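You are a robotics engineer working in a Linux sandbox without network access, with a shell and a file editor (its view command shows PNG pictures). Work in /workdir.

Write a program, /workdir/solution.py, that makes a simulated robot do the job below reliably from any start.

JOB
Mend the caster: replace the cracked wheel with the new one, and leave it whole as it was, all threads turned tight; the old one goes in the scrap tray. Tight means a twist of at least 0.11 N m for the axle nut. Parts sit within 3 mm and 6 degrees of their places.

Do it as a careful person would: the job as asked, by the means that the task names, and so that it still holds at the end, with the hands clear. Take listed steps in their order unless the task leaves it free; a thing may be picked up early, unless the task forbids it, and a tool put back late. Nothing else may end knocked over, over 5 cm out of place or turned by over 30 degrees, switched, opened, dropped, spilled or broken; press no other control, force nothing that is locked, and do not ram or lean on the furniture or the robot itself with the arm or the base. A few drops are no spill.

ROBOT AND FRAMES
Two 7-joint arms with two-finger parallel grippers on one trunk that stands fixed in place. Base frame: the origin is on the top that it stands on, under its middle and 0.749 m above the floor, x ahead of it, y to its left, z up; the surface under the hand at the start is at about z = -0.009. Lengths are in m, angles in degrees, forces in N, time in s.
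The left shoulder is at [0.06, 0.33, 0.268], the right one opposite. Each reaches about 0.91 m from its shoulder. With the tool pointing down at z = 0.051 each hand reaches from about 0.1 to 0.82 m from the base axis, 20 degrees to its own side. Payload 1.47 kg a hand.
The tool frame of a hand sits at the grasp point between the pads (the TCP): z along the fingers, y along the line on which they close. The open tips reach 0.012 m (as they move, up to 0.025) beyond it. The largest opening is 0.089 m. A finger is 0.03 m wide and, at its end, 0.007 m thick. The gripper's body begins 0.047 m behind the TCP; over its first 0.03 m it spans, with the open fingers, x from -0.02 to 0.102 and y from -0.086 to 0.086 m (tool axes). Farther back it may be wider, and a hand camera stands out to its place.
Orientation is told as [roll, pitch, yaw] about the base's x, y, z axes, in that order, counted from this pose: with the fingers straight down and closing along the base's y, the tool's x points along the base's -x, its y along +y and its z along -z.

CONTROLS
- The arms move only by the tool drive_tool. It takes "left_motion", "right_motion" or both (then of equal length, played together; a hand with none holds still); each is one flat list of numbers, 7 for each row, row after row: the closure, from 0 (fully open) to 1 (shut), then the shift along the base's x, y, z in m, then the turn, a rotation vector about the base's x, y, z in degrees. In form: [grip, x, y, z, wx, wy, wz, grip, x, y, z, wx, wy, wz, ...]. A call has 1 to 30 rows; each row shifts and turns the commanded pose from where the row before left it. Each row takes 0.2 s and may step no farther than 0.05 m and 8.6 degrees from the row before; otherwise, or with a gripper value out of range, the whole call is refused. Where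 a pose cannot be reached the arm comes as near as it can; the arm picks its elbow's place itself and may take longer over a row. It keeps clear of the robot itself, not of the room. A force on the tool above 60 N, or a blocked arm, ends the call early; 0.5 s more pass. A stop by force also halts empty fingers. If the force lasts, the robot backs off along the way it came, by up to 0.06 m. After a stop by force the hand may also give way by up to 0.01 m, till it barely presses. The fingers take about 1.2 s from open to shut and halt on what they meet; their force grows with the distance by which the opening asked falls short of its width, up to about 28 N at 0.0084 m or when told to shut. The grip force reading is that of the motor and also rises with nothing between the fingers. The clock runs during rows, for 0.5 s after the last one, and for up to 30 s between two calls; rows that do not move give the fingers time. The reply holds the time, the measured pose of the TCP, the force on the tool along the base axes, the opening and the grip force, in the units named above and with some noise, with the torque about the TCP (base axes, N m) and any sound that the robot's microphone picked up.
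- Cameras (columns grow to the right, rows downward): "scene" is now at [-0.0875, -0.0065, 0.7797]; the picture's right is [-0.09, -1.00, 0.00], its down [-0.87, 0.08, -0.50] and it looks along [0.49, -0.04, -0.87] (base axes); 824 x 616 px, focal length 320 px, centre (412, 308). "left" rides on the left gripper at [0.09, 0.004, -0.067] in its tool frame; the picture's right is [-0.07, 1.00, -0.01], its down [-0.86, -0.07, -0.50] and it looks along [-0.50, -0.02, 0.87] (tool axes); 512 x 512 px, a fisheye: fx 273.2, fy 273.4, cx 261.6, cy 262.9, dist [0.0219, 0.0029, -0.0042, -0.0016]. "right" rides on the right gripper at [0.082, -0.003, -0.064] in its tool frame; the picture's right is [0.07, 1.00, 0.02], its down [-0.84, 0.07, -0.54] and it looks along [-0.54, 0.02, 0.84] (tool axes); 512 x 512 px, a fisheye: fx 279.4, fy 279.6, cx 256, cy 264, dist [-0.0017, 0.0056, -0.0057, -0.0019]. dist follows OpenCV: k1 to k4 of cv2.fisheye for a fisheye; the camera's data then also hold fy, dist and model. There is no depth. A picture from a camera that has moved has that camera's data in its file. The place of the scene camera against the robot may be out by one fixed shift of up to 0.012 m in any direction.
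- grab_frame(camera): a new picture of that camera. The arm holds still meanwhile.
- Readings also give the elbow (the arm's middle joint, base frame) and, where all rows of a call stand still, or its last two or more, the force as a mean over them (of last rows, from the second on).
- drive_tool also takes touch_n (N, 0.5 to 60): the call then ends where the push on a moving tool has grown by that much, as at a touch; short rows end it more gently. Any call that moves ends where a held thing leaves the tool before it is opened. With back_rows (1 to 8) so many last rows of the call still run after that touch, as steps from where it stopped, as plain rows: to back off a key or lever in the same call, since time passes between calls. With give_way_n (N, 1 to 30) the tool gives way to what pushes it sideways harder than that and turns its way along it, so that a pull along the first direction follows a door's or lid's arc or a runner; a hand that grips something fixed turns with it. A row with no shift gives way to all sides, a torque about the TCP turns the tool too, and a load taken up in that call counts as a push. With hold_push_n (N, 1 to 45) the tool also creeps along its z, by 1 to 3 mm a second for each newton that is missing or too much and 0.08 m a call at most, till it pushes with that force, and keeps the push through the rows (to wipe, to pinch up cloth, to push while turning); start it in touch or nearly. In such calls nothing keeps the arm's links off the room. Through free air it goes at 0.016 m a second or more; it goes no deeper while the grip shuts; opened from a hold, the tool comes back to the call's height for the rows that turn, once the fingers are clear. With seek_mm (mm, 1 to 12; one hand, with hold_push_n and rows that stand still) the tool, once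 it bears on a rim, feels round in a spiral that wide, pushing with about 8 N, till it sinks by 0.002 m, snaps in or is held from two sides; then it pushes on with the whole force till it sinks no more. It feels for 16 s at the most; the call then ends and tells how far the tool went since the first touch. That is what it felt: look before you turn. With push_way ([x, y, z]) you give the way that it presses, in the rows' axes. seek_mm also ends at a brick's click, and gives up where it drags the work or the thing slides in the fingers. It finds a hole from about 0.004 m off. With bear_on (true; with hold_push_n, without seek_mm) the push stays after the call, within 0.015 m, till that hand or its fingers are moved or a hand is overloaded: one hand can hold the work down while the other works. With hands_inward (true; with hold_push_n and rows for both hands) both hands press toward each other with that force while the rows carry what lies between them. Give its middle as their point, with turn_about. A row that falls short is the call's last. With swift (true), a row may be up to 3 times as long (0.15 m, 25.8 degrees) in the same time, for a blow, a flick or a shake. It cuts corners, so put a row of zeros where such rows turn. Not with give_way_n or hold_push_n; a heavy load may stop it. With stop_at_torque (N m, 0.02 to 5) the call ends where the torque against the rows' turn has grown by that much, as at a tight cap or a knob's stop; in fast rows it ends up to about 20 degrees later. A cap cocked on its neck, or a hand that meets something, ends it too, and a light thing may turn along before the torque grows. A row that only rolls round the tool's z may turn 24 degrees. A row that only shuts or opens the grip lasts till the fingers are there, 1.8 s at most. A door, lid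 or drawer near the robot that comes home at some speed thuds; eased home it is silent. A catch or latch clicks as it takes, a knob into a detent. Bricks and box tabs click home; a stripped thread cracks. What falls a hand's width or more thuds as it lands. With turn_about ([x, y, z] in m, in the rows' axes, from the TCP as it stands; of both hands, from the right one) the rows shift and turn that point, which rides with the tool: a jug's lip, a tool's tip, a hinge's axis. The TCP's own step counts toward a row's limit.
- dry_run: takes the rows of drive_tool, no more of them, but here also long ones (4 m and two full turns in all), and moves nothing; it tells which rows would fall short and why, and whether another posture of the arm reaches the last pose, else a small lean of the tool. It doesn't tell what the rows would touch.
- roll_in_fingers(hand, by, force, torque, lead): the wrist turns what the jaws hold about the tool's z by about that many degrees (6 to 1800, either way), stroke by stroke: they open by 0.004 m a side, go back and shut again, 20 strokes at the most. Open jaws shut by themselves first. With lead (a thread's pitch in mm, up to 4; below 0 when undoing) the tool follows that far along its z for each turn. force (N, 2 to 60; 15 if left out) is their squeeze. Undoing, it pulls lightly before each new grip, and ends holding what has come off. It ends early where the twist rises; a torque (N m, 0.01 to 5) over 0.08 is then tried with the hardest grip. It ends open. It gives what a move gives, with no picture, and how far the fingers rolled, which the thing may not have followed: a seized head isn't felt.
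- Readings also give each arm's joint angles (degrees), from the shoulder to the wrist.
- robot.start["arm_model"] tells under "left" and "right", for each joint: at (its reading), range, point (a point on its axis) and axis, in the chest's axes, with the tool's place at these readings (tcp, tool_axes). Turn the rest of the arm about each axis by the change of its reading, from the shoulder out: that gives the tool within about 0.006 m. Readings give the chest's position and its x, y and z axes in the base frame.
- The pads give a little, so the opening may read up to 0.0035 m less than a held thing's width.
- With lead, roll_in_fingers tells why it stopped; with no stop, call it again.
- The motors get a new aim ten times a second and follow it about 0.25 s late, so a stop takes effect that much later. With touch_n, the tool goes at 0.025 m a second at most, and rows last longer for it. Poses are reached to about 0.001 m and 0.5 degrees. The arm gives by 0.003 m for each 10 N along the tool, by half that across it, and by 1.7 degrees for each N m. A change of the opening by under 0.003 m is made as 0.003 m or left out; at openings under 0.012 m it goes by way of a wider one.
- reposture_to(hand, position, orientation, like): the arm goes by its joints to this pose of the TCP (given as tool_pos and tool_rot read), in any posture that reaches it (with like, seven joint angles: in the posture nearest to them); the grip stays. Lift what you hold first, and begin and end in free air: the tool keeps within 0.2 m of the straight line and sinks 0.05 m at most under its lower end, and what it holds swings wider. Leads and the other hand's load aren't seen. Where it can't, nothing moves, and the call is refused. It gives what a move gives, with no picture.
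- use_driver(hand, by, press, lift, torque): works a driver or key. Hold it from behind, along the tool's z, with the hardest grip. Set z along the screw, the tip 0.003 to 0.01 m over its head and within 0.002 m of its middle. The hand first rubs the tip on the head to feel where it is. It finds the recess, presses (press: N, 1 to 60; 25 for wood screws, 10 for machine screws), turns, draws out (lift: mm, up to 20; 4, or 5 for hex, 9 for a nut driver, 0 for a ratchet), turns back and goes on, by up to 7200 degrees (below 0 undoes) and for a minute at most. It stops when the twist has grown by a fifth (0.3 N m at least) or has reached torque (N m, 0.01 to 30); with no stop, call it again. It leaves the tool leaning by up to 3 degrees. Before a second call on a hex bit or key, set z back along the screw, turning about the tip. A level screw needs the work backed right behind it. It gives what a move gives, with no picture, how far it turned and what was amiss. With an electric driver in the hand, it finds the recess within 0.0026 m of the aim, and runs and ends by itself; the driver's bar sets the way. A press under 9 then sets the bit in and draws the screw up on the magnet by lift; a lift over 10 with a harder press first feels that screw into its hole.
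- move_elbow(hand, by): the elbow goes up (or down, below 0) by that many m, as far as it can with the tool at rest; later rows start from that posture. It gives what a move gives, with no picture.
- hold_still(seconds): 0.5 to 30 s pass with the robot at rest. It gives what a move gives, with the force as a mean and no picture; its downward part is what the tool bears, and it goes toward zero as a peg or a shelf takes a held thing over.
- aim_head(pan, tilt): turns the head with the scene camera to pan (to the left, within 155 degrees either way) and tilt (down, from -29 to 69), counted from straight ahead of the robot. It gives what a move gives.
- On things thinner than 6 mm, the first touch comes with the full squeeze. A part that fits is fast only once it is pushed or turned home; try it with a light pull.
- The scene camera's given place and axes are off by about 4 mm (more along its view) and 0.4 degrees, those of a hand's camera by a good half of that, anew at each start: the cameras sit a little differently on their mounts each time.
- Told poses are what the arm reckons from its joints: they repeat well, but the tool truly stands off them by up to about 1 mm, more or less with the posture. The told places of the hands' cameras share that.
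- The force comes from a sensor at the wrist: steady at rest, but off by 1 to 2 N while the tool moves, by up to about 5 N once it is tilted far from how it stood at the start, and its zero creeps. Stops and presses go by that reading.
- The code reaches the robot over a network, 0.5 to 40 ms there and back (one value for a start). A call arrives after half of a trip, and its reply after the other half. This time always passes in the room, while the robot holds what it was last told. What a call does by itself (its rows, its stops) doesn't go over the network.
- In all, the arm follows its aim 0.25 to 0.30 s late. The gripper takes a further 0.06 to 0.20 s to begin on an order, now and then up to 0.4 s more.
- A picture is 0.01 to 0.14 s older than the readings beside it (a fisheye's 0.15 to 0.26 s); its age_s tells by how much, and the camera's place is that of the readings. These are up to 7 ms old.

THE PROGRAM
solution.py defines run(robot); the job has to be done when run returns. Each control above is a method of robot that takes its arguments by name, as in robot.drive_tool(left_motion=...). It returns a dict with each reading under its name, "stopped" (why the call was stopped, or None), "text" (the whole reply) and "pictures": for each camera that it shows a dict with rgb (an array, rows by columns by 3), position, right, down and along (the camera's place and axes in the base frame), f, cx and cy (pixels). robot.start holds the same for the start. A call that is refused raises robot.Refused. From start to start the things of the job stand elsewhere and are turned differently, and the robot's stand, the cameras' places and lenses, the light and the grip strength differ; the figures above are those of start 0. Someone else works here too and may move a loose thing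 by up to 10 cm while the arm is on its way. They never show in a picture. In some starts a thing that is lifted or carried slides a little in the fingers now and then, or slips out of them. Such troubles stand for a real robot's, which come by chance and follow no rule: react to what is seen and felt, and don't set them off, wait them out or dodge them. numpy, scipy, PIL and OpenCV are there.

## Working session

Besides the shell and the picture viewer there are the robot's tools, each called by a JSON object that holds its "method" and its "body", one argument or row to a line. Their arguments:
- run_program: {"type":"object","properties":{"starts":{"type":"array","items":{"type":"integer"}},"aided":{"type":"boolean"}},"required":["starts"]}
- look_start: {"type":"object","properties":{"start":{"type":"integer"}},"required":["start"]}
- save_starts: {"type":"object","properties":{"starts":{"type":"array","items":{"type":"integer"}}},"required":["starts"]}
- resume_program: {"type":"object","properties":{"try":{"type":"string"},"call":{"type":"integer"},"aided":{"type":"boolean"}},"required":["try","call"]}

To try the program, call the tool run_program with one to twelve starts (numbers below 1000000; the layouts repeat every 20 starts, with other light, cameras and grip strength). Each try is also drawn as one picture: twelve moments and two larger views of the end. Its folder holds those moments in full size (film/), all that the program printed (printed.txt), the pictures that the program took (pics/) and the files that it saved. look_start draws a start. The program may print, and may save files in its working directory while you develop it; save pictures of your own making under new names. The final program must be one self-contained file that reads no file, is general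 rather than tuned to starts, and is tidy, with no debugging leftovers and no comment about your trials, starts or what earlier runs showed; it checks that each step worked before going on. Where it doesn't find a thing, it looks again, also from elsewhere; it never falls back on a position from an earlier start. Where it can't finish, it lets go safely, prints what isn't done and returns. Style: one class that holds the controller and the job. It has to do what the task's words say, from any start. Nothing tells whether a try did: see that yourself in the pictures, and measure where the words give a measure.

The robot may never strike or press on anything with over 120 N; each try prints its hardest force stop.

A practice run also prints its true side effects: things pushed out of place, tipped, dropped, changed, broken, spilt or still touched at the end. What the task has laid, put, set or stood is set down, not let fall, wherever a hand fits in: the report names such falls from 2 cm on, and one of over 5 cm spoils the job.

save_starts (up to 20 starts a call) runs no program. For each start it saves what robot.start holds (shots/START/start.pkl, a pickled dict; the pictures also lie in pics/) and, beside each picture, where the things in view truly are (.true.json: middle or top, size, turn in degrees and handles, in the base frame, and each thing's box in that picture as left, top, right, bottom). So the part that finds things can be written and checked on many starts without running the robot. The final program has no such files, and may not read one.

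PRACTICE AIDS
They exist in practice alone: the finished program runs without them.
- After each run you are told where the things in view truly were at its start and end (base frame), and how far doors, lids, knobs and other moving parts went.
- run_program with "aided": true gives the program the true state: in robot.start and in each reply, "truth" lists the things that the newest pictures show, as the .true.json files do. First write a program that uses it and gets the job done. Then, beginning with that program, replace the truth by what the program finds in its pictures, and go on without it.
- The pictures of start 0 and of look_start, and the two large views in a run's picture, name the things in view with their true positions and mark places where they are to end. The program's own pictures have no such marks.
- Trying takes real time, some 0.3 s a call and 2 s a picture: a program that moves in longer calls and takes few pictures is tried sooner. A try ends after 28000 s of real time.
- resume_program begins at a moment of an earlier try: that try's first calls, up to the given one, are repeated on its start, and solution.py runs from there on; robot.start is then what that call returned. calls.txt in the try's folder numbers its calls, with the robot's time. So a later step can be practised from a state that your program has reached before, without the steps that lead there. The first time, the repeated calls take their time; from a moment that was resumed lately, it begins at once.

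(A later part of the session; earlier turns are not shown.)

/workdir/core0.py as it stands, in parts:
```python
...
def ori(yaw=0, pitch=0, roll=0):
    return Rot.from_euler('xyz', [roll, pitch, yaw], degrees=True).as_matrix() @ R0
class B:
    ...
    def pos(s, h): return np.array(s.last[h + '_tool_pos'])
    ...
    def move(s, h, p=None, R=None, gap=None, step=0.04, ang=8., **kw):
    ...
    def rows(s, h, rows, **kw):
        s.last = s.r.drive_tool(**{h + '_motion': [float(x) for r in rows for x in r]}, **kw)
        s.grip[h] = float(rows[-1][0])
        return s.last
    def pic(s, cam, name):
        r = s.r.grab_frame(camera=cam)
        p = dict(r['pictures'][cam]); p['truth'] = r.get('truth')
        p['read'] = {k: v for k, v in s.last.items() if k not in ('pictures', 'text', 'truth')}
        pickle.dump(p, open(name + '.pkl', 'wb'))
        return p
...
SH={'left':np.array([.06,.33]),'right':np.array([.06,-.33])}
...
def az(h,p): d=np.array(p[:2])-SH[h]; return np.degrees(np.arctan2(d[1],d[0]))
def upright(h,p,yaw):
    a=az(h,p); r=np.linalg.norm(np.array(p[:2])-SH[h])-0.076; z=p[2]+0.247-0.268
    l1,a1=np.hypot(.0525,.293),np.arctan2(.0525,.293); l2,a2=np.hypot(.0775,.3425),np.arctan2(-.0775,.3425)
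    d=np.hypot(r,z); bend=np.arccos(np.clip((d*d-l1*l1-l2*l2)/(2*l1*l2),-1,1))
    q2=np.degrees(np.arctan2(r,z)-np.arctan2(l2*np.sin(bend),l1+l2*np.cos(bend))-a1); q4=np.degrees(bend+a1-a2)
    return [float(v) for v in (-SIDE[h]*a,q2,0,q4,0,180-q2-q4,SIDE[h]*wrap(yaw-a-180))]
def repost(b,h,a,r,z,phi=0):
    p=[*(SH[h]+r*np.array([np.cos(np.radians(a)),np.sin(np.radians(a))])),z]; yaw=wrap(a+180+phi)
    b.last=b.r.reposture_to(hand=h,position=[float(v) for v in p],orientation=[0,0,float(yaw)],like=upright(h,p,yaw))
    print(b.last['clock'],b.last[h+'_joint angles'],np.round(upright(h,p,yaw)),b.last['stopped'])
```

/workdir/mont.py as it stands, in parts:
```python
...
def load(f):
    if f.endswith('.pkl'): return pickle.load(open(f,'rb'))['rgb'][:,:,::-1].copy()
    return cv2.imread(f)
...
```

```bash
cd /workdir; grep -v "^pic\|^   T\|settle" runs/010_start0/log.txt | sed -E 's/ r \[[^]]*\]//; s/stopped in row [0-9]+ \(left hand\): //; s/ \[\]$//; s/, /,/g' | grep -v "^up\|^down\|^grip\|^pick" | cut -c1-330 | tail -n +4 | awk '!/^cap above/ || NR%2==0'; grep settle runs/010_start0/log.txt | awk '{printf "%s ",$2}'
```

```text
capgrip t 20.3 p [0.2629,-0.0851,0.1269] F [-0.8,2.1,0.6] M [0.08,0.02,-0.02] gap 0.0194 28.1 
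capgrip t 26.0 p [0.2626,-0.0842,0.1279] F [-2.2,-0.6,0.2] M [-0.04,0.0,0.0] gap 0.0194 27.9 
axis [ 0.26301342 -0.08504018]
ztop 0.1089 0.11692561983471074
roll t 135.3 p [0.2632,-0.0854,0.1168] F [-0.4,0.0,-0.3] M [0.01,-0.05,0.0] gap 0.027 0.0  ['fingers rolled: -871.0','strokes: 7']
roll t 197.2 p [0.2634,-0.0853,0.1195] F [-0.5,0.0,-0.1] M [0.0,-0.07,0.0] gap 0.0255 0.1  ['fingers rolled: -720.0','strokes: 5']
roll t 228.6 p [0.2634,-0.0855,0.126] F [-0.7,-0.1,-0.3] M [0.02,-0.08,0.0] gap 0.0163 27.8 it has come off its thread and is still held ['fingers rolled: -360.0','strokes: 3']
regrip t 241.5 p [0.263,-0.085,0.1217] F [-3.0,-1.6,-0.6] M [0.03,-0.08,-0.01] gap 0.0186 28.4 
0 every row is in reach
new wheel t 383.5 p [0.0548,-0.1446,0.0375] F [-0.9,1.5,2.1] M [0.13,-0.16,0.06] gap 0.038 27.6 
  TEST wheel 0.6 depth 6.8 t 396.8 p [0.2625,-0.0852,0.1486] F [-0.1,0.0,-3.6] M [0.01,0.02,0.01] gap 0.038 28.5 
  TEST wheel 1.0 depth 6.9 t 401.9 p [0.2619,-0.0854,0.1485] F [-0.2,0.1,-3.3] M [0.01,0.0,0.0] gap 0.038 28.1 
  TEST wheel 1.4 depth 7.1 t 412.0 p [0.2609,-0.0862,0.1483] F [-0.1,0.2,-3.4] M [-0.01,0.02,0.0] gap 0.038 27.7 
  TEST wheel 1.8 depth 7.5 t 422.3 p [0.2618,-0.0853,0.1479] F [-0.2,-0.1,-3.7] M [0.03,0.0,0.0] gap 0.038 28.2 
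  TEST wheel 2.4 depth 7.5 t 432.5 p [0.2605,-0.0861,0.1479] F [-0.3,0.3,-4.0] M [-0.03,-0.02,0.0] gap 0.038 27.7 
  TEST wheel 3.0 depth 7.8 t 437.5 p [0.2605,-0.0862,0.1476] F [0.0,-0.1,-3.6] M [0.03,0.03,0.0] gap 0.038 28.0 
  TEST wheel 4.0 depth 6.6 t 445.6 p [0.2589,-0.0864,0.1488] F [-0.2,-0.1,-3.7] M [0.03,-0.01,0.0] gap 0.038 28.1 
enter wheel t 451.2 p [0.2629,-0.0849,0.1494] F [-0.3,-0.1,-3.8] M [0.03,-0.01,0.01] gap 0.038 27.7 
seat wheel above by 0.5 t 462.5 p [0.2629,-0.0858,0.0773] F [-0.2,-0.1,-3.1] M [0.01,-0.01,-0.01] gap 0.038 28.1 TOUCH
  TEST bearing 0.6 depth 7.6 t 487.6 p [0.2631,-0.0852,0.135] F [-0.2,0.0,-1.3] M [0.02,0.0,0.0] gap 0.027 28.1 
  TEST bearing 1.0 depth 7.0 t 497.7 p [0.2624,-0.0856,0.1356] F [-0.1,0.3,-1.1] M [0.0,-0.05,0.01] gap 0.027 27.6 
  TEST bearing 1.4 depth -0.1 t 507.2 p [0.2627,-0.086,0.1427] F [-0.5,0.3,-1.2] M [-0.03,-0.05,0.01] gap 0.027 28.2 TOUCH
enter bearing t 511.7 p [0.2625,-0.0856,0.1357] F [-0.6,0.0,-1.0] M [0.01,-0.06,0.01] gap 0.027 28.1 
seat bearing above by -0.2 t 519.7 p [0.263,-0.0855,0.0885] F [0.0,0.3,-0.6] M [-0.03,-0.01,0.01] gap 0.0262 27.8 TOUCH
  TEST guard 0.6 depth 6.8 t 544.2 p [0.262,-0.0849,0.1257] F [-0.4,0.0,-0.8] M [0.01,-0.03,0.0] gap 0.054 27.5 
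  TEST guard 1.0 depth 7.3 t 551.4 p [0.2628,-0.0856,0.1252] F [-0.3,0.1,-0.9] M [0.01,-0.02,-0.01] gap 0.054 26.7 
  TEST guard 1.4 depth 6.6 t 561.7 p [0.2619,-0.0865,0.1259] F [-0.2,-0.2,-0.9] M [0.04,0.0,0.0] gap 0.054 26.5 
  TEST guard 1.8 depth 7.3 t 569.6 p [0.2617,-0.0858,0.1252] F [-0.1,0.1,-0.7] M [0.0,0.02,0.0] gap 0.054 27.4 
  TEST guard 2.4 depth 7.3 t 579.7 p [0.2605,-0.0855,0.1252] F [-0.2,-0.1,-1.1] M [0.03,0.01,0.0] gap 0.054 27.2 
  TEST guard 3.0 depth 7.3 t 589.8 p [0.26,-0.0859,0.1252] F [0.0,-0.3,-0.9] M [0.05,0.03,0.0] gap 0.054 27.7 
  TEST guard 4.0 depth 7.1 t 600.0 p [0.2592,-0.087,0.1254] F [-0.1,0.2,-1.1] M [-0.02,0.02,0.0] gap 0.054 27.2 
enter guard t 605.6 p [0.2628,-0.0853,0.1259] F [0.0,-0.1,-0.9] M [0.03,0.03,0.0] gap 0.054 27.8 
seat guard above by 14.2 t 610.1 p [0.2624,-0.0855,0.0999] F [-0.2,-0.2,-0.6] M [0.06,0.01,0.01] gap 0.054 26.8 TOUCH
  TEST spacer 0.6 depth 6.9 t 638.2 p [0.2629,-0.0851,0.1283] F [-0.3,0.0,-1.2] M [0.01,-0.01,0.0] gap 0.0182 27.8 
  TEST spacer 1.0 depth 3.9 t 642.9 p [0.2626,-0.0854,0.1313] F [1.1,0.1,-1.5] M [0.0,-0.04,0.0] gap 0.0182 27.8 TOUCH
enter spacer t 648.3 p [0.2627,-0.0847,0.1293] F [0.0,0.0,-1.0] M [-0.02,-0.01,-0.01] gap 0.0182 28.0 
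seat spacer above by 0.0 t 653.6 p [0.263,-0.0856,0.1005] F [-0.4,0.2,-0.3] M [0.0,-0.02,0.0] gap 0.0182 27.9 TOUCH
  TEST washer 0.6 depth 6.5 t 684.5 p [0.2629,-0.0863,0.1274] F [0.1,0.3,-1.0] M [-0.07,-0.01,0.0] gap 0.027 27.8 
  TEST washer 1.0 depth -0.1 t 693.8 p [0.2624,-0.086,0.134] F [2.0,0.5,-0.1] M [-0.04,-0.09,0.0] gap 0.027 28.3 TOUCH
enter washer t 698.3 p [0.2634,-0.0857,0.1274] F [0.5,-1.1,-0.7] M [-0.12,-0.02,0.0] gap 0.027 27.7 
seat washer above by 0.5 t 701.9 p [0.2635,-0.0857,0.1086] F [0.5,-1.0,-0.8] M [-0.07,0.0,0.01] gap 0.027 27.8 TOUCH
  TEST nut 0.6 depth 6.8 t 730.5 p [0.2626,-0.0854,0.1288] F [-0.2,0.1,-1.2] M [0.0,-0.01,0.0] gap 0.0163 28.0 
  TEST nut 1.0 depth 6.9 t 739.1 p [0.2625,-0.0854,0.1287] F [-0.1,0.3,-1.0] M [-0.04,-0.01,0.0] gap 0.0163 27.7 
  TEST nut 1.4 depth 1.0 t 748.5 p [0.2618,-0.0864,0.1346] F [-0.3,0.1,-0.9] M [0.0,-0.02,0.0] gap 0.0163 28.0 TOUCH
enter nut t 753.0 p [0.2626,-0.085,0.1295] F [0.3,-0.4,-1.0] M [0.01,0.0,0.0] gap 0.0163 27.7 
seat nut above by 6.3 t 755.1 p [0.2631,-0.0851,0.1208] F [0.6,-0.2,-0.7] M [-0.01,0.04,0.0] gap 0.0163 28.1 TOUCH
roll t 818.1 p [0.2634,-0.085,0.1172] F [-0.2,0.2,-1.2] M [-0.02,0.0,-0.01] gap 0.0255 0.0  ['fingers rolled: 1090.0','strokes: 7']
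roll t 885.9 p [0.2637,-0.0852,0.1141] F [-0.4,0.0,-1.2] M [-0.01,-0.04,-0.01] gap 0.0262 0.1 the twist at the wrist rose to the torque asked for ['fingers rolled: 756.0','strokes: 7']
check t 887.3 p [0.2637,-0.0852,0.1141] F [-0.3,0.0,-1.1] M [-0.02,0.01,0.09] gap 0.0167 28.1 
twist t 888.0 p [0.2637,-0.0852,0.1141] F [-0.6,-0.5,-1.1] M [0.0,-0.01,0.42] gap 0.0171 27.9 
cap above 10.6 t 911.6 p [0.2637,-0.0848,0.1367] F [-0.4,0.1,-1.0] M [-0.02,-0.03,0.0] gap 0.0194 27.9 
cap above 9.6 t 913.1 p [0.2635,-0.0851,0.1357] F [-0.3,-0.1,-0.9] M [0.0,-0.02,-0.01] gap 0.0194 27.6 
cap above 7.6 t 914.6 p [0.2636,-0.0848,0.1337] F [-0.2,0.0,-0.7] M [0.0,-0.01,0.0] gap 0.0194 27.8 
cap above 5.2 t 916.1 p [0.2637,-0.0855,0.1313] F [0.0,0.1,-1.1] M [-0.01,0.02,-0.01] gap 0.0194 27.5 
cap above 3.1 t 917.6 p [0.2637,-0.085,0.1292] F [-0.3,0.1,-0.7] M [-0.01,-0.03,-0.01] gap 0.0194 28.3 
cap above 1.8 t 919.1 p [0.2638,-0.0852,0.1279] F [-0.7,0.7,1.6] M [-0.01,-0.04,-0.01] gap 0.0194 28.1 
cap above 1.6 t 920.6 p [0.2638,-0.0853,0.1277] F [-2.0,2.7,6.7] M [0.09,-0.02,-0.01] gap 0.0194 27.9 
cap above 0.7 t 922.1 p [0.2632,-0.0849,0.1268] F [-2.5,4.2,9.6] M [0.07,0.06,-0.01] gap 0.0194 27.6 
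cap above 0.6 t 923.6 p [0.2633,-0.085,0.1267] F [-3.7,6.3,14.1] M [0.17,0.07,-0.01] gap 0.0194 27.8 
cap above 0.6 t 925.1 p [0.2633,-0.0851,0.1267] F [-4.3,7.7,16.5] M [0.12,0.04,-0.02] gap 0.0194 27.4 
cap above 0.3 t 926.6 p [0.2633,-0.0851,0.1264] F [-5.4,10.1,21.2] M [0.14,0.05,0.02] gap 0.0194 27.7 
1 7 7 7 3 2 7 7 4 3 4 1 7 7 7 1 5 2 0 7 0 7 7 1 7 0 1 4 7 5 7 7 7 2 3 2 7 1 2 7 1 7 7 1 4 3 7 6 7 1 7 2 
```

```bash
cd /workdir && for s in 3 15; do grep -E "fall short|every row|TROUBLE|^roll|^regrip" runs/010_start$s/log.txt | sed 's/left hand would fall short//; s/; another.*//' | cut -c1-260; done
```

```text
roll t 128.8 p [0.1878, -0.1171, 0.1143] r [-0.3, 0.6, -103.9] F [0.0, -0.3, -0.1] M [0.05, 0.0, 0.0] gap 0.0264 0.1  ['fingers rolled: -871.0', 'strokes: 7']
roll t 201.2 p [0.1877, -0.1182, 0.1172] r [-0.5, -0.2, -103.5] F [0.0, -0.1, 0.0] M [0.01, 0.0, 0.0] gap 0.0257 0.1  ['fingers rolled: -900.0', 'strokes: 6']
roll t 245.7 p [0.1881, -0.1173, 0.1247] r [0.0, -0.5, -103.6] F [0.4, -0.3, -0.4] M [0.05, 0.05, 0.0] gap 0.0161 28.1 it has come off its thread and is still held ['fingers rolled: -540.0', 'strokes: 4']
regrip t 252.5 p [0.1879, -0.1175, 0.1186] r [0.0, -0.5, 105.9] F [0.8, 0.3, -0.4] M [0.01, 0.01, 0.0] gap 0.0187 27.8  []
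0 : row 2 (row 2: the arm would meet the robot's body; short by 0.06 m and 0.0 degrees; no clear posture reaches the last pose
30 : row 1, 2 (row 1: the arm would meet the other arm; short by 0.023 m and 1.0 degrees; no clear posture reaches the last pos
-30 every row is in reach
TROUBLE t 386.0 p [0.048, -0.1595, 0.1659] r [0.1, -0.5, 68.3] F [-0.2, -0.2, -3.5] M [0.03, -0.03, -0.01] gap 0.0389 27.5  ['left hand out of reach, approached as far as the arm can: row 3 (row 3: the arm would meet the other arm; short by 0.007 m and 2.0 deg
roll t 129.5 p [0.2415, -0.1852, 0.1198] r [-0.1, -0.3, -100.7] F [-0.2, 0.1, -0.1] M [-0.02, -0.03, 0.01] gap 0.0277 0.0  ['fingers rolled: -871.0', 'strokes: 7']
roll t 203.2 p [0.2413, -0.1842, 0.1241] r [0.5, 0.1, -90.4] F [-0.1, 0.0, -0.2] M [0.0, 0.0, 0.0] gap 0.0256 0.1  ['fingers rolled: -910.0', 'strokes: 6']
roll t 220.1 p [0.2414, -0.1849, 0.13] r [0.4, 0.1, -90.4] F [0.0, -0.1, -0.5] M [0.01, 0.0, -0.01] gap 0.0166 27.6 it has come off its thread and is still held ['fingers rolled: -180.0', 'strokes: 2']
regrip t 227.3 p [0.2417, -0.1848, 0.1235] r [0.3, 0.0, 109.7] F [1.0, 0.2, 0.1] M [0.01, -0.03, -0.01] gap 0.0184 27.8  []
0 : row 1, 2 (row 1: the arm would meet the other arm; short by 0.042 m and 0.0 degrees; no clear posture reaches the last pos
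30 : row 1, 2 (row 1: the arm would meet the other arm; short by 0.04 m and 3.0 degrees; no clear posture reaches the last pose
-30 : row 1, 2 (row 1: the arm would meet the other arm; short by 0.039 m and 3.0 degrees; no clear posture reaches the last pos
60 : row 1, 2 (row 1: the arm would meet the other arm; short by 0.03 m and 5.0 degrees; no clear posture reaches the last pose
90 : row 1, 2 (row 1: the arm would meet the other arm; short by 0.048 m and 11.0 degrees; no clear posture reaches the last po
-60 : row 1, 2 (row 1: the arm would meet the other arm; short by 0.107 m and 17.0 degrees; no clear posture reaches the last po
120 : row 1, 2 (row 1: the arm would meet the other arm; short by 0.05 m and 16.0 degrees; no clear posture reaches the last pos
150 : row 1, 2 (row 1: the arm would meet the other arm; short by 0.053 m and 21.0 degrees; no clear posture reaches the last po
-90 : row 1, 2 (row 1: the arm would meet the other arm; short by 0.111 m and 26.0 degrees; no clear posture reaches the last po
168 : row 1, 2 (row 1: the arm would meet the other arm; short by 0.035 m and 15.0 degrees; no clear posture reaches the last po
-120 : row 1, 2 (row 1: the arm would meet the other arm; short by 0.1 m and 31.0 degrees; no clear posture reaches the last pose
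-150 : row 1, 2 (row 1: the arm would meet the other arm; short by 0.044 m and 17.0 degrees; no clear posture reaches the last po
```

```bash
cd /workdir && grep -h heard runs/010_start*/log.txt | cut -c1-200; cat core0.py > solution.py; cat >> solution.py <<'E'
def run(robot):
    import sys
    sys.stdout=open('log.txt','w',buffering=1)
    b = B(robot); h='left'
    for hh in SH:
        d=b.pos(hh)[:2]-SH[hh]; b.move(hh,[*(SH[hh]+d/np.linalg.norm(d)*0.34),0.43])
    repost(b,'right',-120,0.48,0.45); repost(b,'left',-20,0.36,0.45)
    b.move(h,[0.24,-0.13,0.18],ori(111))
    p0=b.pos(h); c=np.zeros(3); D=[]
    rng=np.random.default_rng(0)
    def step(d,n=1,z=0,tag=0,**kw):
        nonlocal c
        d=np.array(d)/1000; c=c+d; b.rows(h,[[0.4,*(d/n),0,0,0]]*n+[[0.4,0,0,0,0,0,0]]*z,**kw); D.append([tag,*(d*1000),*((b.pos(h)-p0)*1000),*(c*1000)])
    step([0,0,0])
    for i in range(30): step([(-1)**i*rng.uniform(.5,4),0,0],tag=1)
    for i in range(30): step([*(rng.uniform(-2,2,2)-c[:2]*1000),0],tag=2)
    for i in range(20): step([0,0,(-1)**i*5],n=5,tag=3)
    for i in range(20): step([0,0,(-1)**i*2],n=1,tag=4)
    for i in range(20): step([*(rng.uniform(-.5,.5,2)),(-1)**i*2],n=1,tag=5)
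    np.save('steps.npy',D)
    def grid():
        p0=b.pos(h); phi0=b.last['left_joint angles'][6]
        for a in range(-30,151,20):
            line=''
            for r_ in (.14,.155,.17,.19):
                x,y=SH['right']+r_*np.array([np.cos(np.radians(a)),np.sin(np.radians(a))])
                for phi in (-150,-100,-50,-20,20,60,100,135,170):
                    dy=az(h,[x,y])-az(h,p0)+phi-phi0; d1=np.clip(dy+phi0,-170,170)-phi0
                    r=robot.dry_run(left_motion=[float(v) for v in (.4,0,0,0,0,0,d1,.4,x-p0[0],y-p0[1],0,0,0,dy-d1,.4,0,0,-0.145,0,0,0)])['text']
                    line+='o' if 'every' in r else 'b' if 'body' in r else 'A' if 'other arm' in r else 'j' if 'joint' in r else '-'
                line+=' | '
            print('%4d'%a,line)
    grid()
    repost(b,'right',-172,0.48,0.45); grid()
    repost(b,'right',-80,0.48,0.45)
    p=[0.16,-0.85,0.5]; q=upright('right',p,100); like=[q[0]+180,-q[1],-168,q[3],0,q[5],q[6]]
    try:
        b.last=robot.reposture_to(hand='right',position=p,orientation=[0,0,100],like=like); print(b.last['clock'],b.last['right_joint angles'],like); b.pic('scene','s1'); grid()
    except robot.Refused as e: print(e)
E
```

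```text
cap above 0.7 t 921.4 p [0.2632, -0.0848, 0.1268] r [1.1, 0.0, 116.3] F [-2.7, 3.7, 7.8] M [0.13, 0.01, -0.05] gap 0.0194 28.1  ['heard: snap']
```

{"method": "run_program", "body": {
  "starts": [2],
  "aided": true
}}

```text
start 2: the program ran to its end; ended at 153 s after 849 calls; force stops 0; side effects: none; picture: runs/011_start2/film.png
truly, at the start (base frame, m): 
truly, at the end (base frame, m):
```

```bash
cd /workdir && cat runs/011_start2/log.txt; python3 - <<'E'
import numpy as np
np.set_printoptions(precision=1,suppress=True,linewidth=200)
D=np.load('runs/011_start2/steps.npy'); dm=np.diff(D[:,4:7],axis=0); D=D[1:]
m=D[:,0]==1; print(D[m,1]); print(dm[m,0]); print(D[m,4]-D[m,7])
for t in range(1,6):
    m=D[:,0]==t; print(t,'err sd',np.round((D[m,4:7]-D[m,7:]).std(0)*100),'step err sd',np.round((dm[m]-D[m,1:4]).std(0)*100))
m=D[:,0]==2; print(D[m,1]); print(dm[m,0])
m=D[:,0]==5; print(D[m,1]); print(dm[m,0])
E
```

```text
6.6 [-114.6, 6.1, -6.0, 72.6, 0.4, 101.3, -0.3] [-120.    6.    0.   73.    0.  101.   -0.] None
10.0 [16.4, -18.0, 2.5, 98.4, 1.0, 99.6, -0.7] [ 20. -18.   0.  98.   0. 100.   0.] None
 -30 AAAAAAAAA | AAAAAAAAA | AAAAAAAAA | AAAAAAAAA | 
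 -10 AAAAAAAAA | AAAAAAAAA | AAAAAAAAA | -AA-A---A | 
  10 AAAAAAAAA | AAAAAoAAb | AAAoAoooo | oAAoooooo | 
  30 AAAAAoooo | boAAboooo | ooAAooooo | ooooooooo | 
  50 AoAAoAooo | ooAAooooo | ooAAooooo | ooooooooo | 
  70 oAAAAAooo | ooAAooooo | ooAAooooo | ooooooooo | 
  90 oboAAoAoo | oooAAoooo | oooAAoooo | ooooooooo | 
 110 ooAAAAAoo | oooAAAooo | oooAAoooo | ooooAoooo | 
 130 AoAAAAAAA | oobAAAobo | oooAAAooo | ooooAAooo | 
 150 AAAAAAAAA | AAAAAAAAA | AAAAAAAAo | ooAAAAAAo | 
139.3 [-167.9, 5.9, -4.9, 72.9, 0.7, 101.1, -0.4] [-172.    6.    0.   73.    0.  101.   -0.] None
 -30 -AA---A-A | -AA------ | -A------- | -A------- | 
 -10 oAAAooobA | oAoboooob | -A------- | --------- | 
  10 bAAbboooA | oAoooooob | oAooooooo | ooooooooo | 
  30 AAAoAoooo | bAAoboooo | ooAoooooo | ooooooooo | 
  50 boAAoAooo | ooAAooooo | ooAoooooo | ooooooooo | 
  70 obAAobooo | ooAAooooo | oooAooooo | ooooooooo | 
  90 oboAAoboo | oooAAoooo | oooAAoooo | ooooooooo | 
 110 oobAAAboo | oooAAAooo | ooooAoooo | ooooooooo | 
 130 ooAAAAAAo | oobAAAobo | ooooAAooo | ooooAAooo | 
 150 AAAAAAAAA | AAAAAAAAA | AoAAAAAAo | oooAAAooo | 
152.7 [-79.0, 6.1, -1.0, 72.5, 0.1, 101.4, -0.2] [-80.   6.   0.  73.   0. 101.  -0.] None
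it found no way there; nothing moved
[ 2.7 -1.4  0.6 -0.6  3.3 -3.7  2.6 -3.1  2.4 -3.8  3.4 -0.5  3.5 -0.6  3.1 -1.1  3.5 -2.4  1.5 -2.   0.6 -0.9  2.8 -2.8  2.7 -1.8  4.  -3.9  2.9 -2.8]
[ 3.4 -1.7  0.5 -0.8  3.6 -3.3  2.1 -3.3  2.3 -3.6  3.3 -0.2  3.2 -0.1  2.9 -0.8  3.  -2.1  1.1 -2.2  1.4 -1.1  2.5 -3.   3.2 -2.1  4.3 -4.   3.  -3.1]
[-0.4 -0.7 -0.8 -1.1 -0.8 -0.4 -0.9 -1.2 -1.3 -1.1 -1.2 -0.9 -1.2 -0.7 -0.8 -0.5 -1.  -0.7 -1.2 -1.4 -0.6 -0.8 -1.1 -1.3 -0.8 -1.  -0.7 -0.8 -0.7 -1. ]
1 err sd [26. 27. 29.] step err sd [36. 30. 24.]
2 err sd [36. 28. 35.] step err sd [47. 32. 50.]
3 err sd [19. 23. 27.] step err sd [22. 32. 46.]
4 err sd [12. 15. 31.] step err sd [16. 19. 44.]
5 err sd [35. 32. 22.] step err sd [57. 49. 25.]
[-7.6 -2.2  1.6 -0.2  1.8 -1.5  0.1 -0.8 -0.7 -0.6  2.8  0.4 -2.2  0.5 -0.9  0.7 -1.3  0.8 -0.4  0.7  1.1 -0.8  0.2  0.5  1.3 -0.8 -0.9 -0.5  1.2 -2.4]
[-6.9 -2.2  0.9  0.2  1.2 -0.7  0.  -1.1 -0.9 -1.   3.4 -0.4 -1.9  1.1 -1.2  1.2 -1.4  0.1  0.3  0.6  0.7 -0.9  1.   0.1  1.3 -1.3 -0.9  0.1  1.  -2.1]
[ 0.4 -0.5  0.5 -0.4  0.4 -0.   0.3 -0.2 -0.1 -0.5  0.1  0.2  0.3  0.4  0.3 -0.2  0.5 -0.2  0.4 -0.4]
[-0.2  0.4  0.   0.   0.   0.  -0.1  0.1  0.1 -0.8 -0.3  1.1  0.  -0.3  1.2 -1.1  1.4 -0.3  0.   0. ]
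```

```bash
cd /workdir && cat > vis.py <<'E'
import cv2
import numpy as np
from scipy import ndimage


def project(picture, points):
    """Pixel columns and rows of base-frame points, and whether the camera sees them."""
    rays = points - picture["position"]
    x, y, z = (rays @ np.asarray(picture[axis]) for axis in ("right", "down", "along"))
    off_axis = np.maximum(np.hypot(x, y), 1e-9)
    angle = np.arctan2(off_axis, z)
    if picture.get("model") == "fisheye":
        scale = angle * np.polyval([*picture["dist"][::-1], 1], angle ** 2) / off_axis
    else:
        scale = 1 / np.maximum(z, 1e-6)
    cols = picture["cx"] + picture["f"] * scale * x
    rows = picture["cy"] + picture.get("fy", picture["f"]) * scale * y
    height, width = picture["rgb"].shape[:2]
    seen = (angle < 1.02) & (cols > 1) & (cols < width - 2) & (rows > 1) & (rows < height - 2)
    return cols, rows, seen


def plan_view(picture, centre, z, half, cell):
    """The picture as seen from straight above in the level plane z: colours, mask of what is seen, xy of each cell."""
    steps = np.arange(-round(half / cell), round(half / cell) + 1) * cell
    grid = np.stack(np.meshgrid(centre[0] + steps, centre[1] + steps, [z], indexing="ij"), axis=-1)[:, :, 0]
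    cols, rows, seen = project(picture, grid)
    colours = cv2.remap(picture["rgb"].astype(np.float32), cols.astype(np.float32), rows.astype(np.float32),
                        cv2.INTER_LINEAR, borderMode=cv2.BORDER_REPLICATE)
    return colours, seen, grid[..., :2]


def ring_mean(values, inner, outer):
    """Mean of the values over a ring round each cell; the radii are in cells."""
    steps = np.arange(-int(outer) - 1, int(outer) + 2)
    radius = np.hypot(*np.meshgrid(steps, steps))
    kernel = ((radius >= inner) & (radius <= outer)).astype(np.float32)
    return cv2.filter2D(values.astype(np.float32), -1, kernel / kernel.sum(), borderType=cv2.BORDER_CONSTANT)


def peak(score, grid):
    index = np.unravel_index(np.argmax(score), score.shape)
    return grid[index].copy(), float(score[index])

def ramp(v,a,b): return np.clip((v-a)/(b-a),0,1)

def find_caster(p,zt):
    cell=.002
    c,seen,grid=plan_view(p,(.25,0),zt+.078,.55,cell); r,g,b=np.moveaxis(c,-1,0)
    red=ramp((r-np.maximum(g,b))/(r+20),.25,.6)*seen
    dark=ramp(c.max(-1)/np.median(c.max(-1)[seen]),.75,.45)*seen*(1-red)
    return peak(ring_mean(red,.012/cell,.027/cell)*ring_mean(dark,.029/cell,.055/cell),grid)
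def find_wheel(p,zt):
    cell=.002
    c,seen,grid=plan_view(p,(.25,0),zt+.028,.6,cell); r,g,b=np.moveaxis(c,-1,0)
    blue=ramp((b-r)/(b+20),.25,.45)*seen
    s=ring_mean(blue,0,.046/cell)-ring_mean(blue,.048/cell,.07/cell)
    q,v=peak(s,grid); s[np.linalg.norm(grid-q,axis=-1)<.08]=0
    return q,v,s.max()
def find_tray(p,zt):
    cell=.002
    c,seen,grid=plan_view(p,(.25,0),zt+.034,.6,cell); r,g,b=np.moveaxis(c,-1,0)
    y=(np.minimum(r,g)-b)*seen
    q,v=peak(ring_mean(y,0,.07/cell),grid)
    d=np.linalg.norm(grid-q,axis=-1)
    ch=cv2.GaussianBlur(c,(0,0),1); ch=np.concatenate([ch/(ch.sum(-1,keepdims=True)+30),y[...,None]/v*.15],-1)
    a=np.median(ch[d<.07],0); t=np.median(ch[(d>.14)&(d<.2)&seen],0)
    m=((ch-(a+t)/2)@(a-t)>0)&(np.linalg.norm(ch-a,axis=-1)<np.linalg.norm(a-t))&(d<.17)
    m=ndimage.binary_opening(ndimage.binary_fill_holes(ndimage.binary_closing(m,iterations=2)),iterations=3)
    lab,n=ndimage.label(m); m=lab==lab[d<.002].max()
    (cx,cy),(w,h),ang=cv2.minAreaRect((grid[m]*1000).astype(np.float32))
    return np.array([cx,cy])/1000,round(w),round(h),round(v),round(float(np.median(y[(d>.14)&(d<.2)])))
E
cat > t1.py <<'E'
from vis import *; from tr import *; import glob,pickle
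np.set_printoptions(precision=0,suppress=True)
for f in sorted(glob.glob('runs/008*/s0.pkl')+glob.glob('runs/009*/s0.pkl')):
    p=pickle.load(open(f,'rb')); T={t['name']:t for t in p['truth']}
    q,s=find_caster(p,-.006); w,ws,w2=find_wheel(p,-.006); t=find_tray(p,-.006)
    print(f[9:-7],(q-T['cracked wheel']['centre'][:2])*1000,'%.2f'%s,(w-T['new wheel']['centre'][:2])*1000,'%.2f %.2f'%(ws,w2),(t[0]-T['scrap']['top'][:2])*1000,t[1:],T['scrap']['size'][0])
E
python3 t1.py
```

```text
start0 [2. 9.] 0.50 [3. 7.] 0.90 0.08 [-2. 11.] (186, 175, 100, 36) 0.167
start1 [13. -5.] 0.67 [  8. -10.] 0.85 0.23 [12.  0.] (203, 211, 142, 33) 0.184
start2 [10.  4.] 0.65 [9. 3.] 0.89 0.17 [7. 8.] (209, 198, 112, 24) 0.188
start3 [-4.  2.] 0.59 [-3.  2.] 0.96 0.07 [-8.  1.] (180, 173, 145, 37) 0.166
start4 [10.  3.] 0.60 [10.  0.] 0.97 0.10 [6. 8.] (186, 174, 152, 26) 0.162
start5 [ 6. -2.] 0.72 [ 9. -5.] 0.99 0.15 [4. 0.] (186, 196, 112, 15) 0.179
start6 [-2.  1.] 0.52 [-1. -0.] 0.96 0.10 [-9.  0.] (197, 202, 86, 20) 0.185
start7 [1. 0.] 0.71 [ 1. -2.] 0.97 0.17 [-3. -1.] (176, 179, 139, 31) 0.163
start8 [1. 8.] 0.68 [3. 7.] 0.98 0.10 [-3.  9.] (181, 170, 114, 16) 0.164
start9 [-2.  6.] 0.65 [-2.  2.] 0.90 0.27 [-4.  8.] (189, 194, 124, 14) 0.174
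start0 [2. 9.] 0.50 [3. 7.] 0.88 0.08 [-2. 10.] (186, 176, 102, 36) 0.167
start1 [13. -5.] 0.67 [ 10. -12.] 0.85 0.23 [12.  0.] (202, 211, 144, 33) 0.184
start10 [14. -0.] 0.65 [15. -1.] 0.94 0.26 [11.  0.] (181, 184, 136, 23) 0.164
start11 [3. 7.] 0.59 [3. 6.] 1.00 0.11 [0. 8.] (185, 180, 107, 32) 0.167
start12 [12.  8.] 0.68 [11.  3.] 0.89 0.19 [ 5. 12.] (210, 202, 156, 13) 0.188
start13 [ 2. -4.] 0.55 [ 4. -8.] 0.89 0.15 [-0. -3.] (184, 196, 100, 41) 0.18
start14 [16. -2.] 0.56 [16. -5.] 0.85 0.31 [10.  1.] (187, 174, 130, 36) 0.162
start15 [14.  5.] 0.60 [16. -0.] 0.94 0.21 [10.  7.] (194, 205, 120, 36) 0.185
start17 [ 0. -3.] 0.52 [ 2. -5.] 0.97 0.07 [-2. -1.] (197, 189, 99, 40) 0.181
start18 [10.  5.] 0.42 [14.  2.] 0.99 0.13 [5. 7.] (173, 184, 130, 63) 0.166
start19 [10. -3.] 0.60 [12.  4.] 0.94 0.11 [ 8. -6.] (196, 189, 144, 31) 0.172
start3 [-4.  2.] 0.59 [-3.  2.] 0.96 0.08 [-8.  1.] (180, 172, 145, 37) 0.166
```

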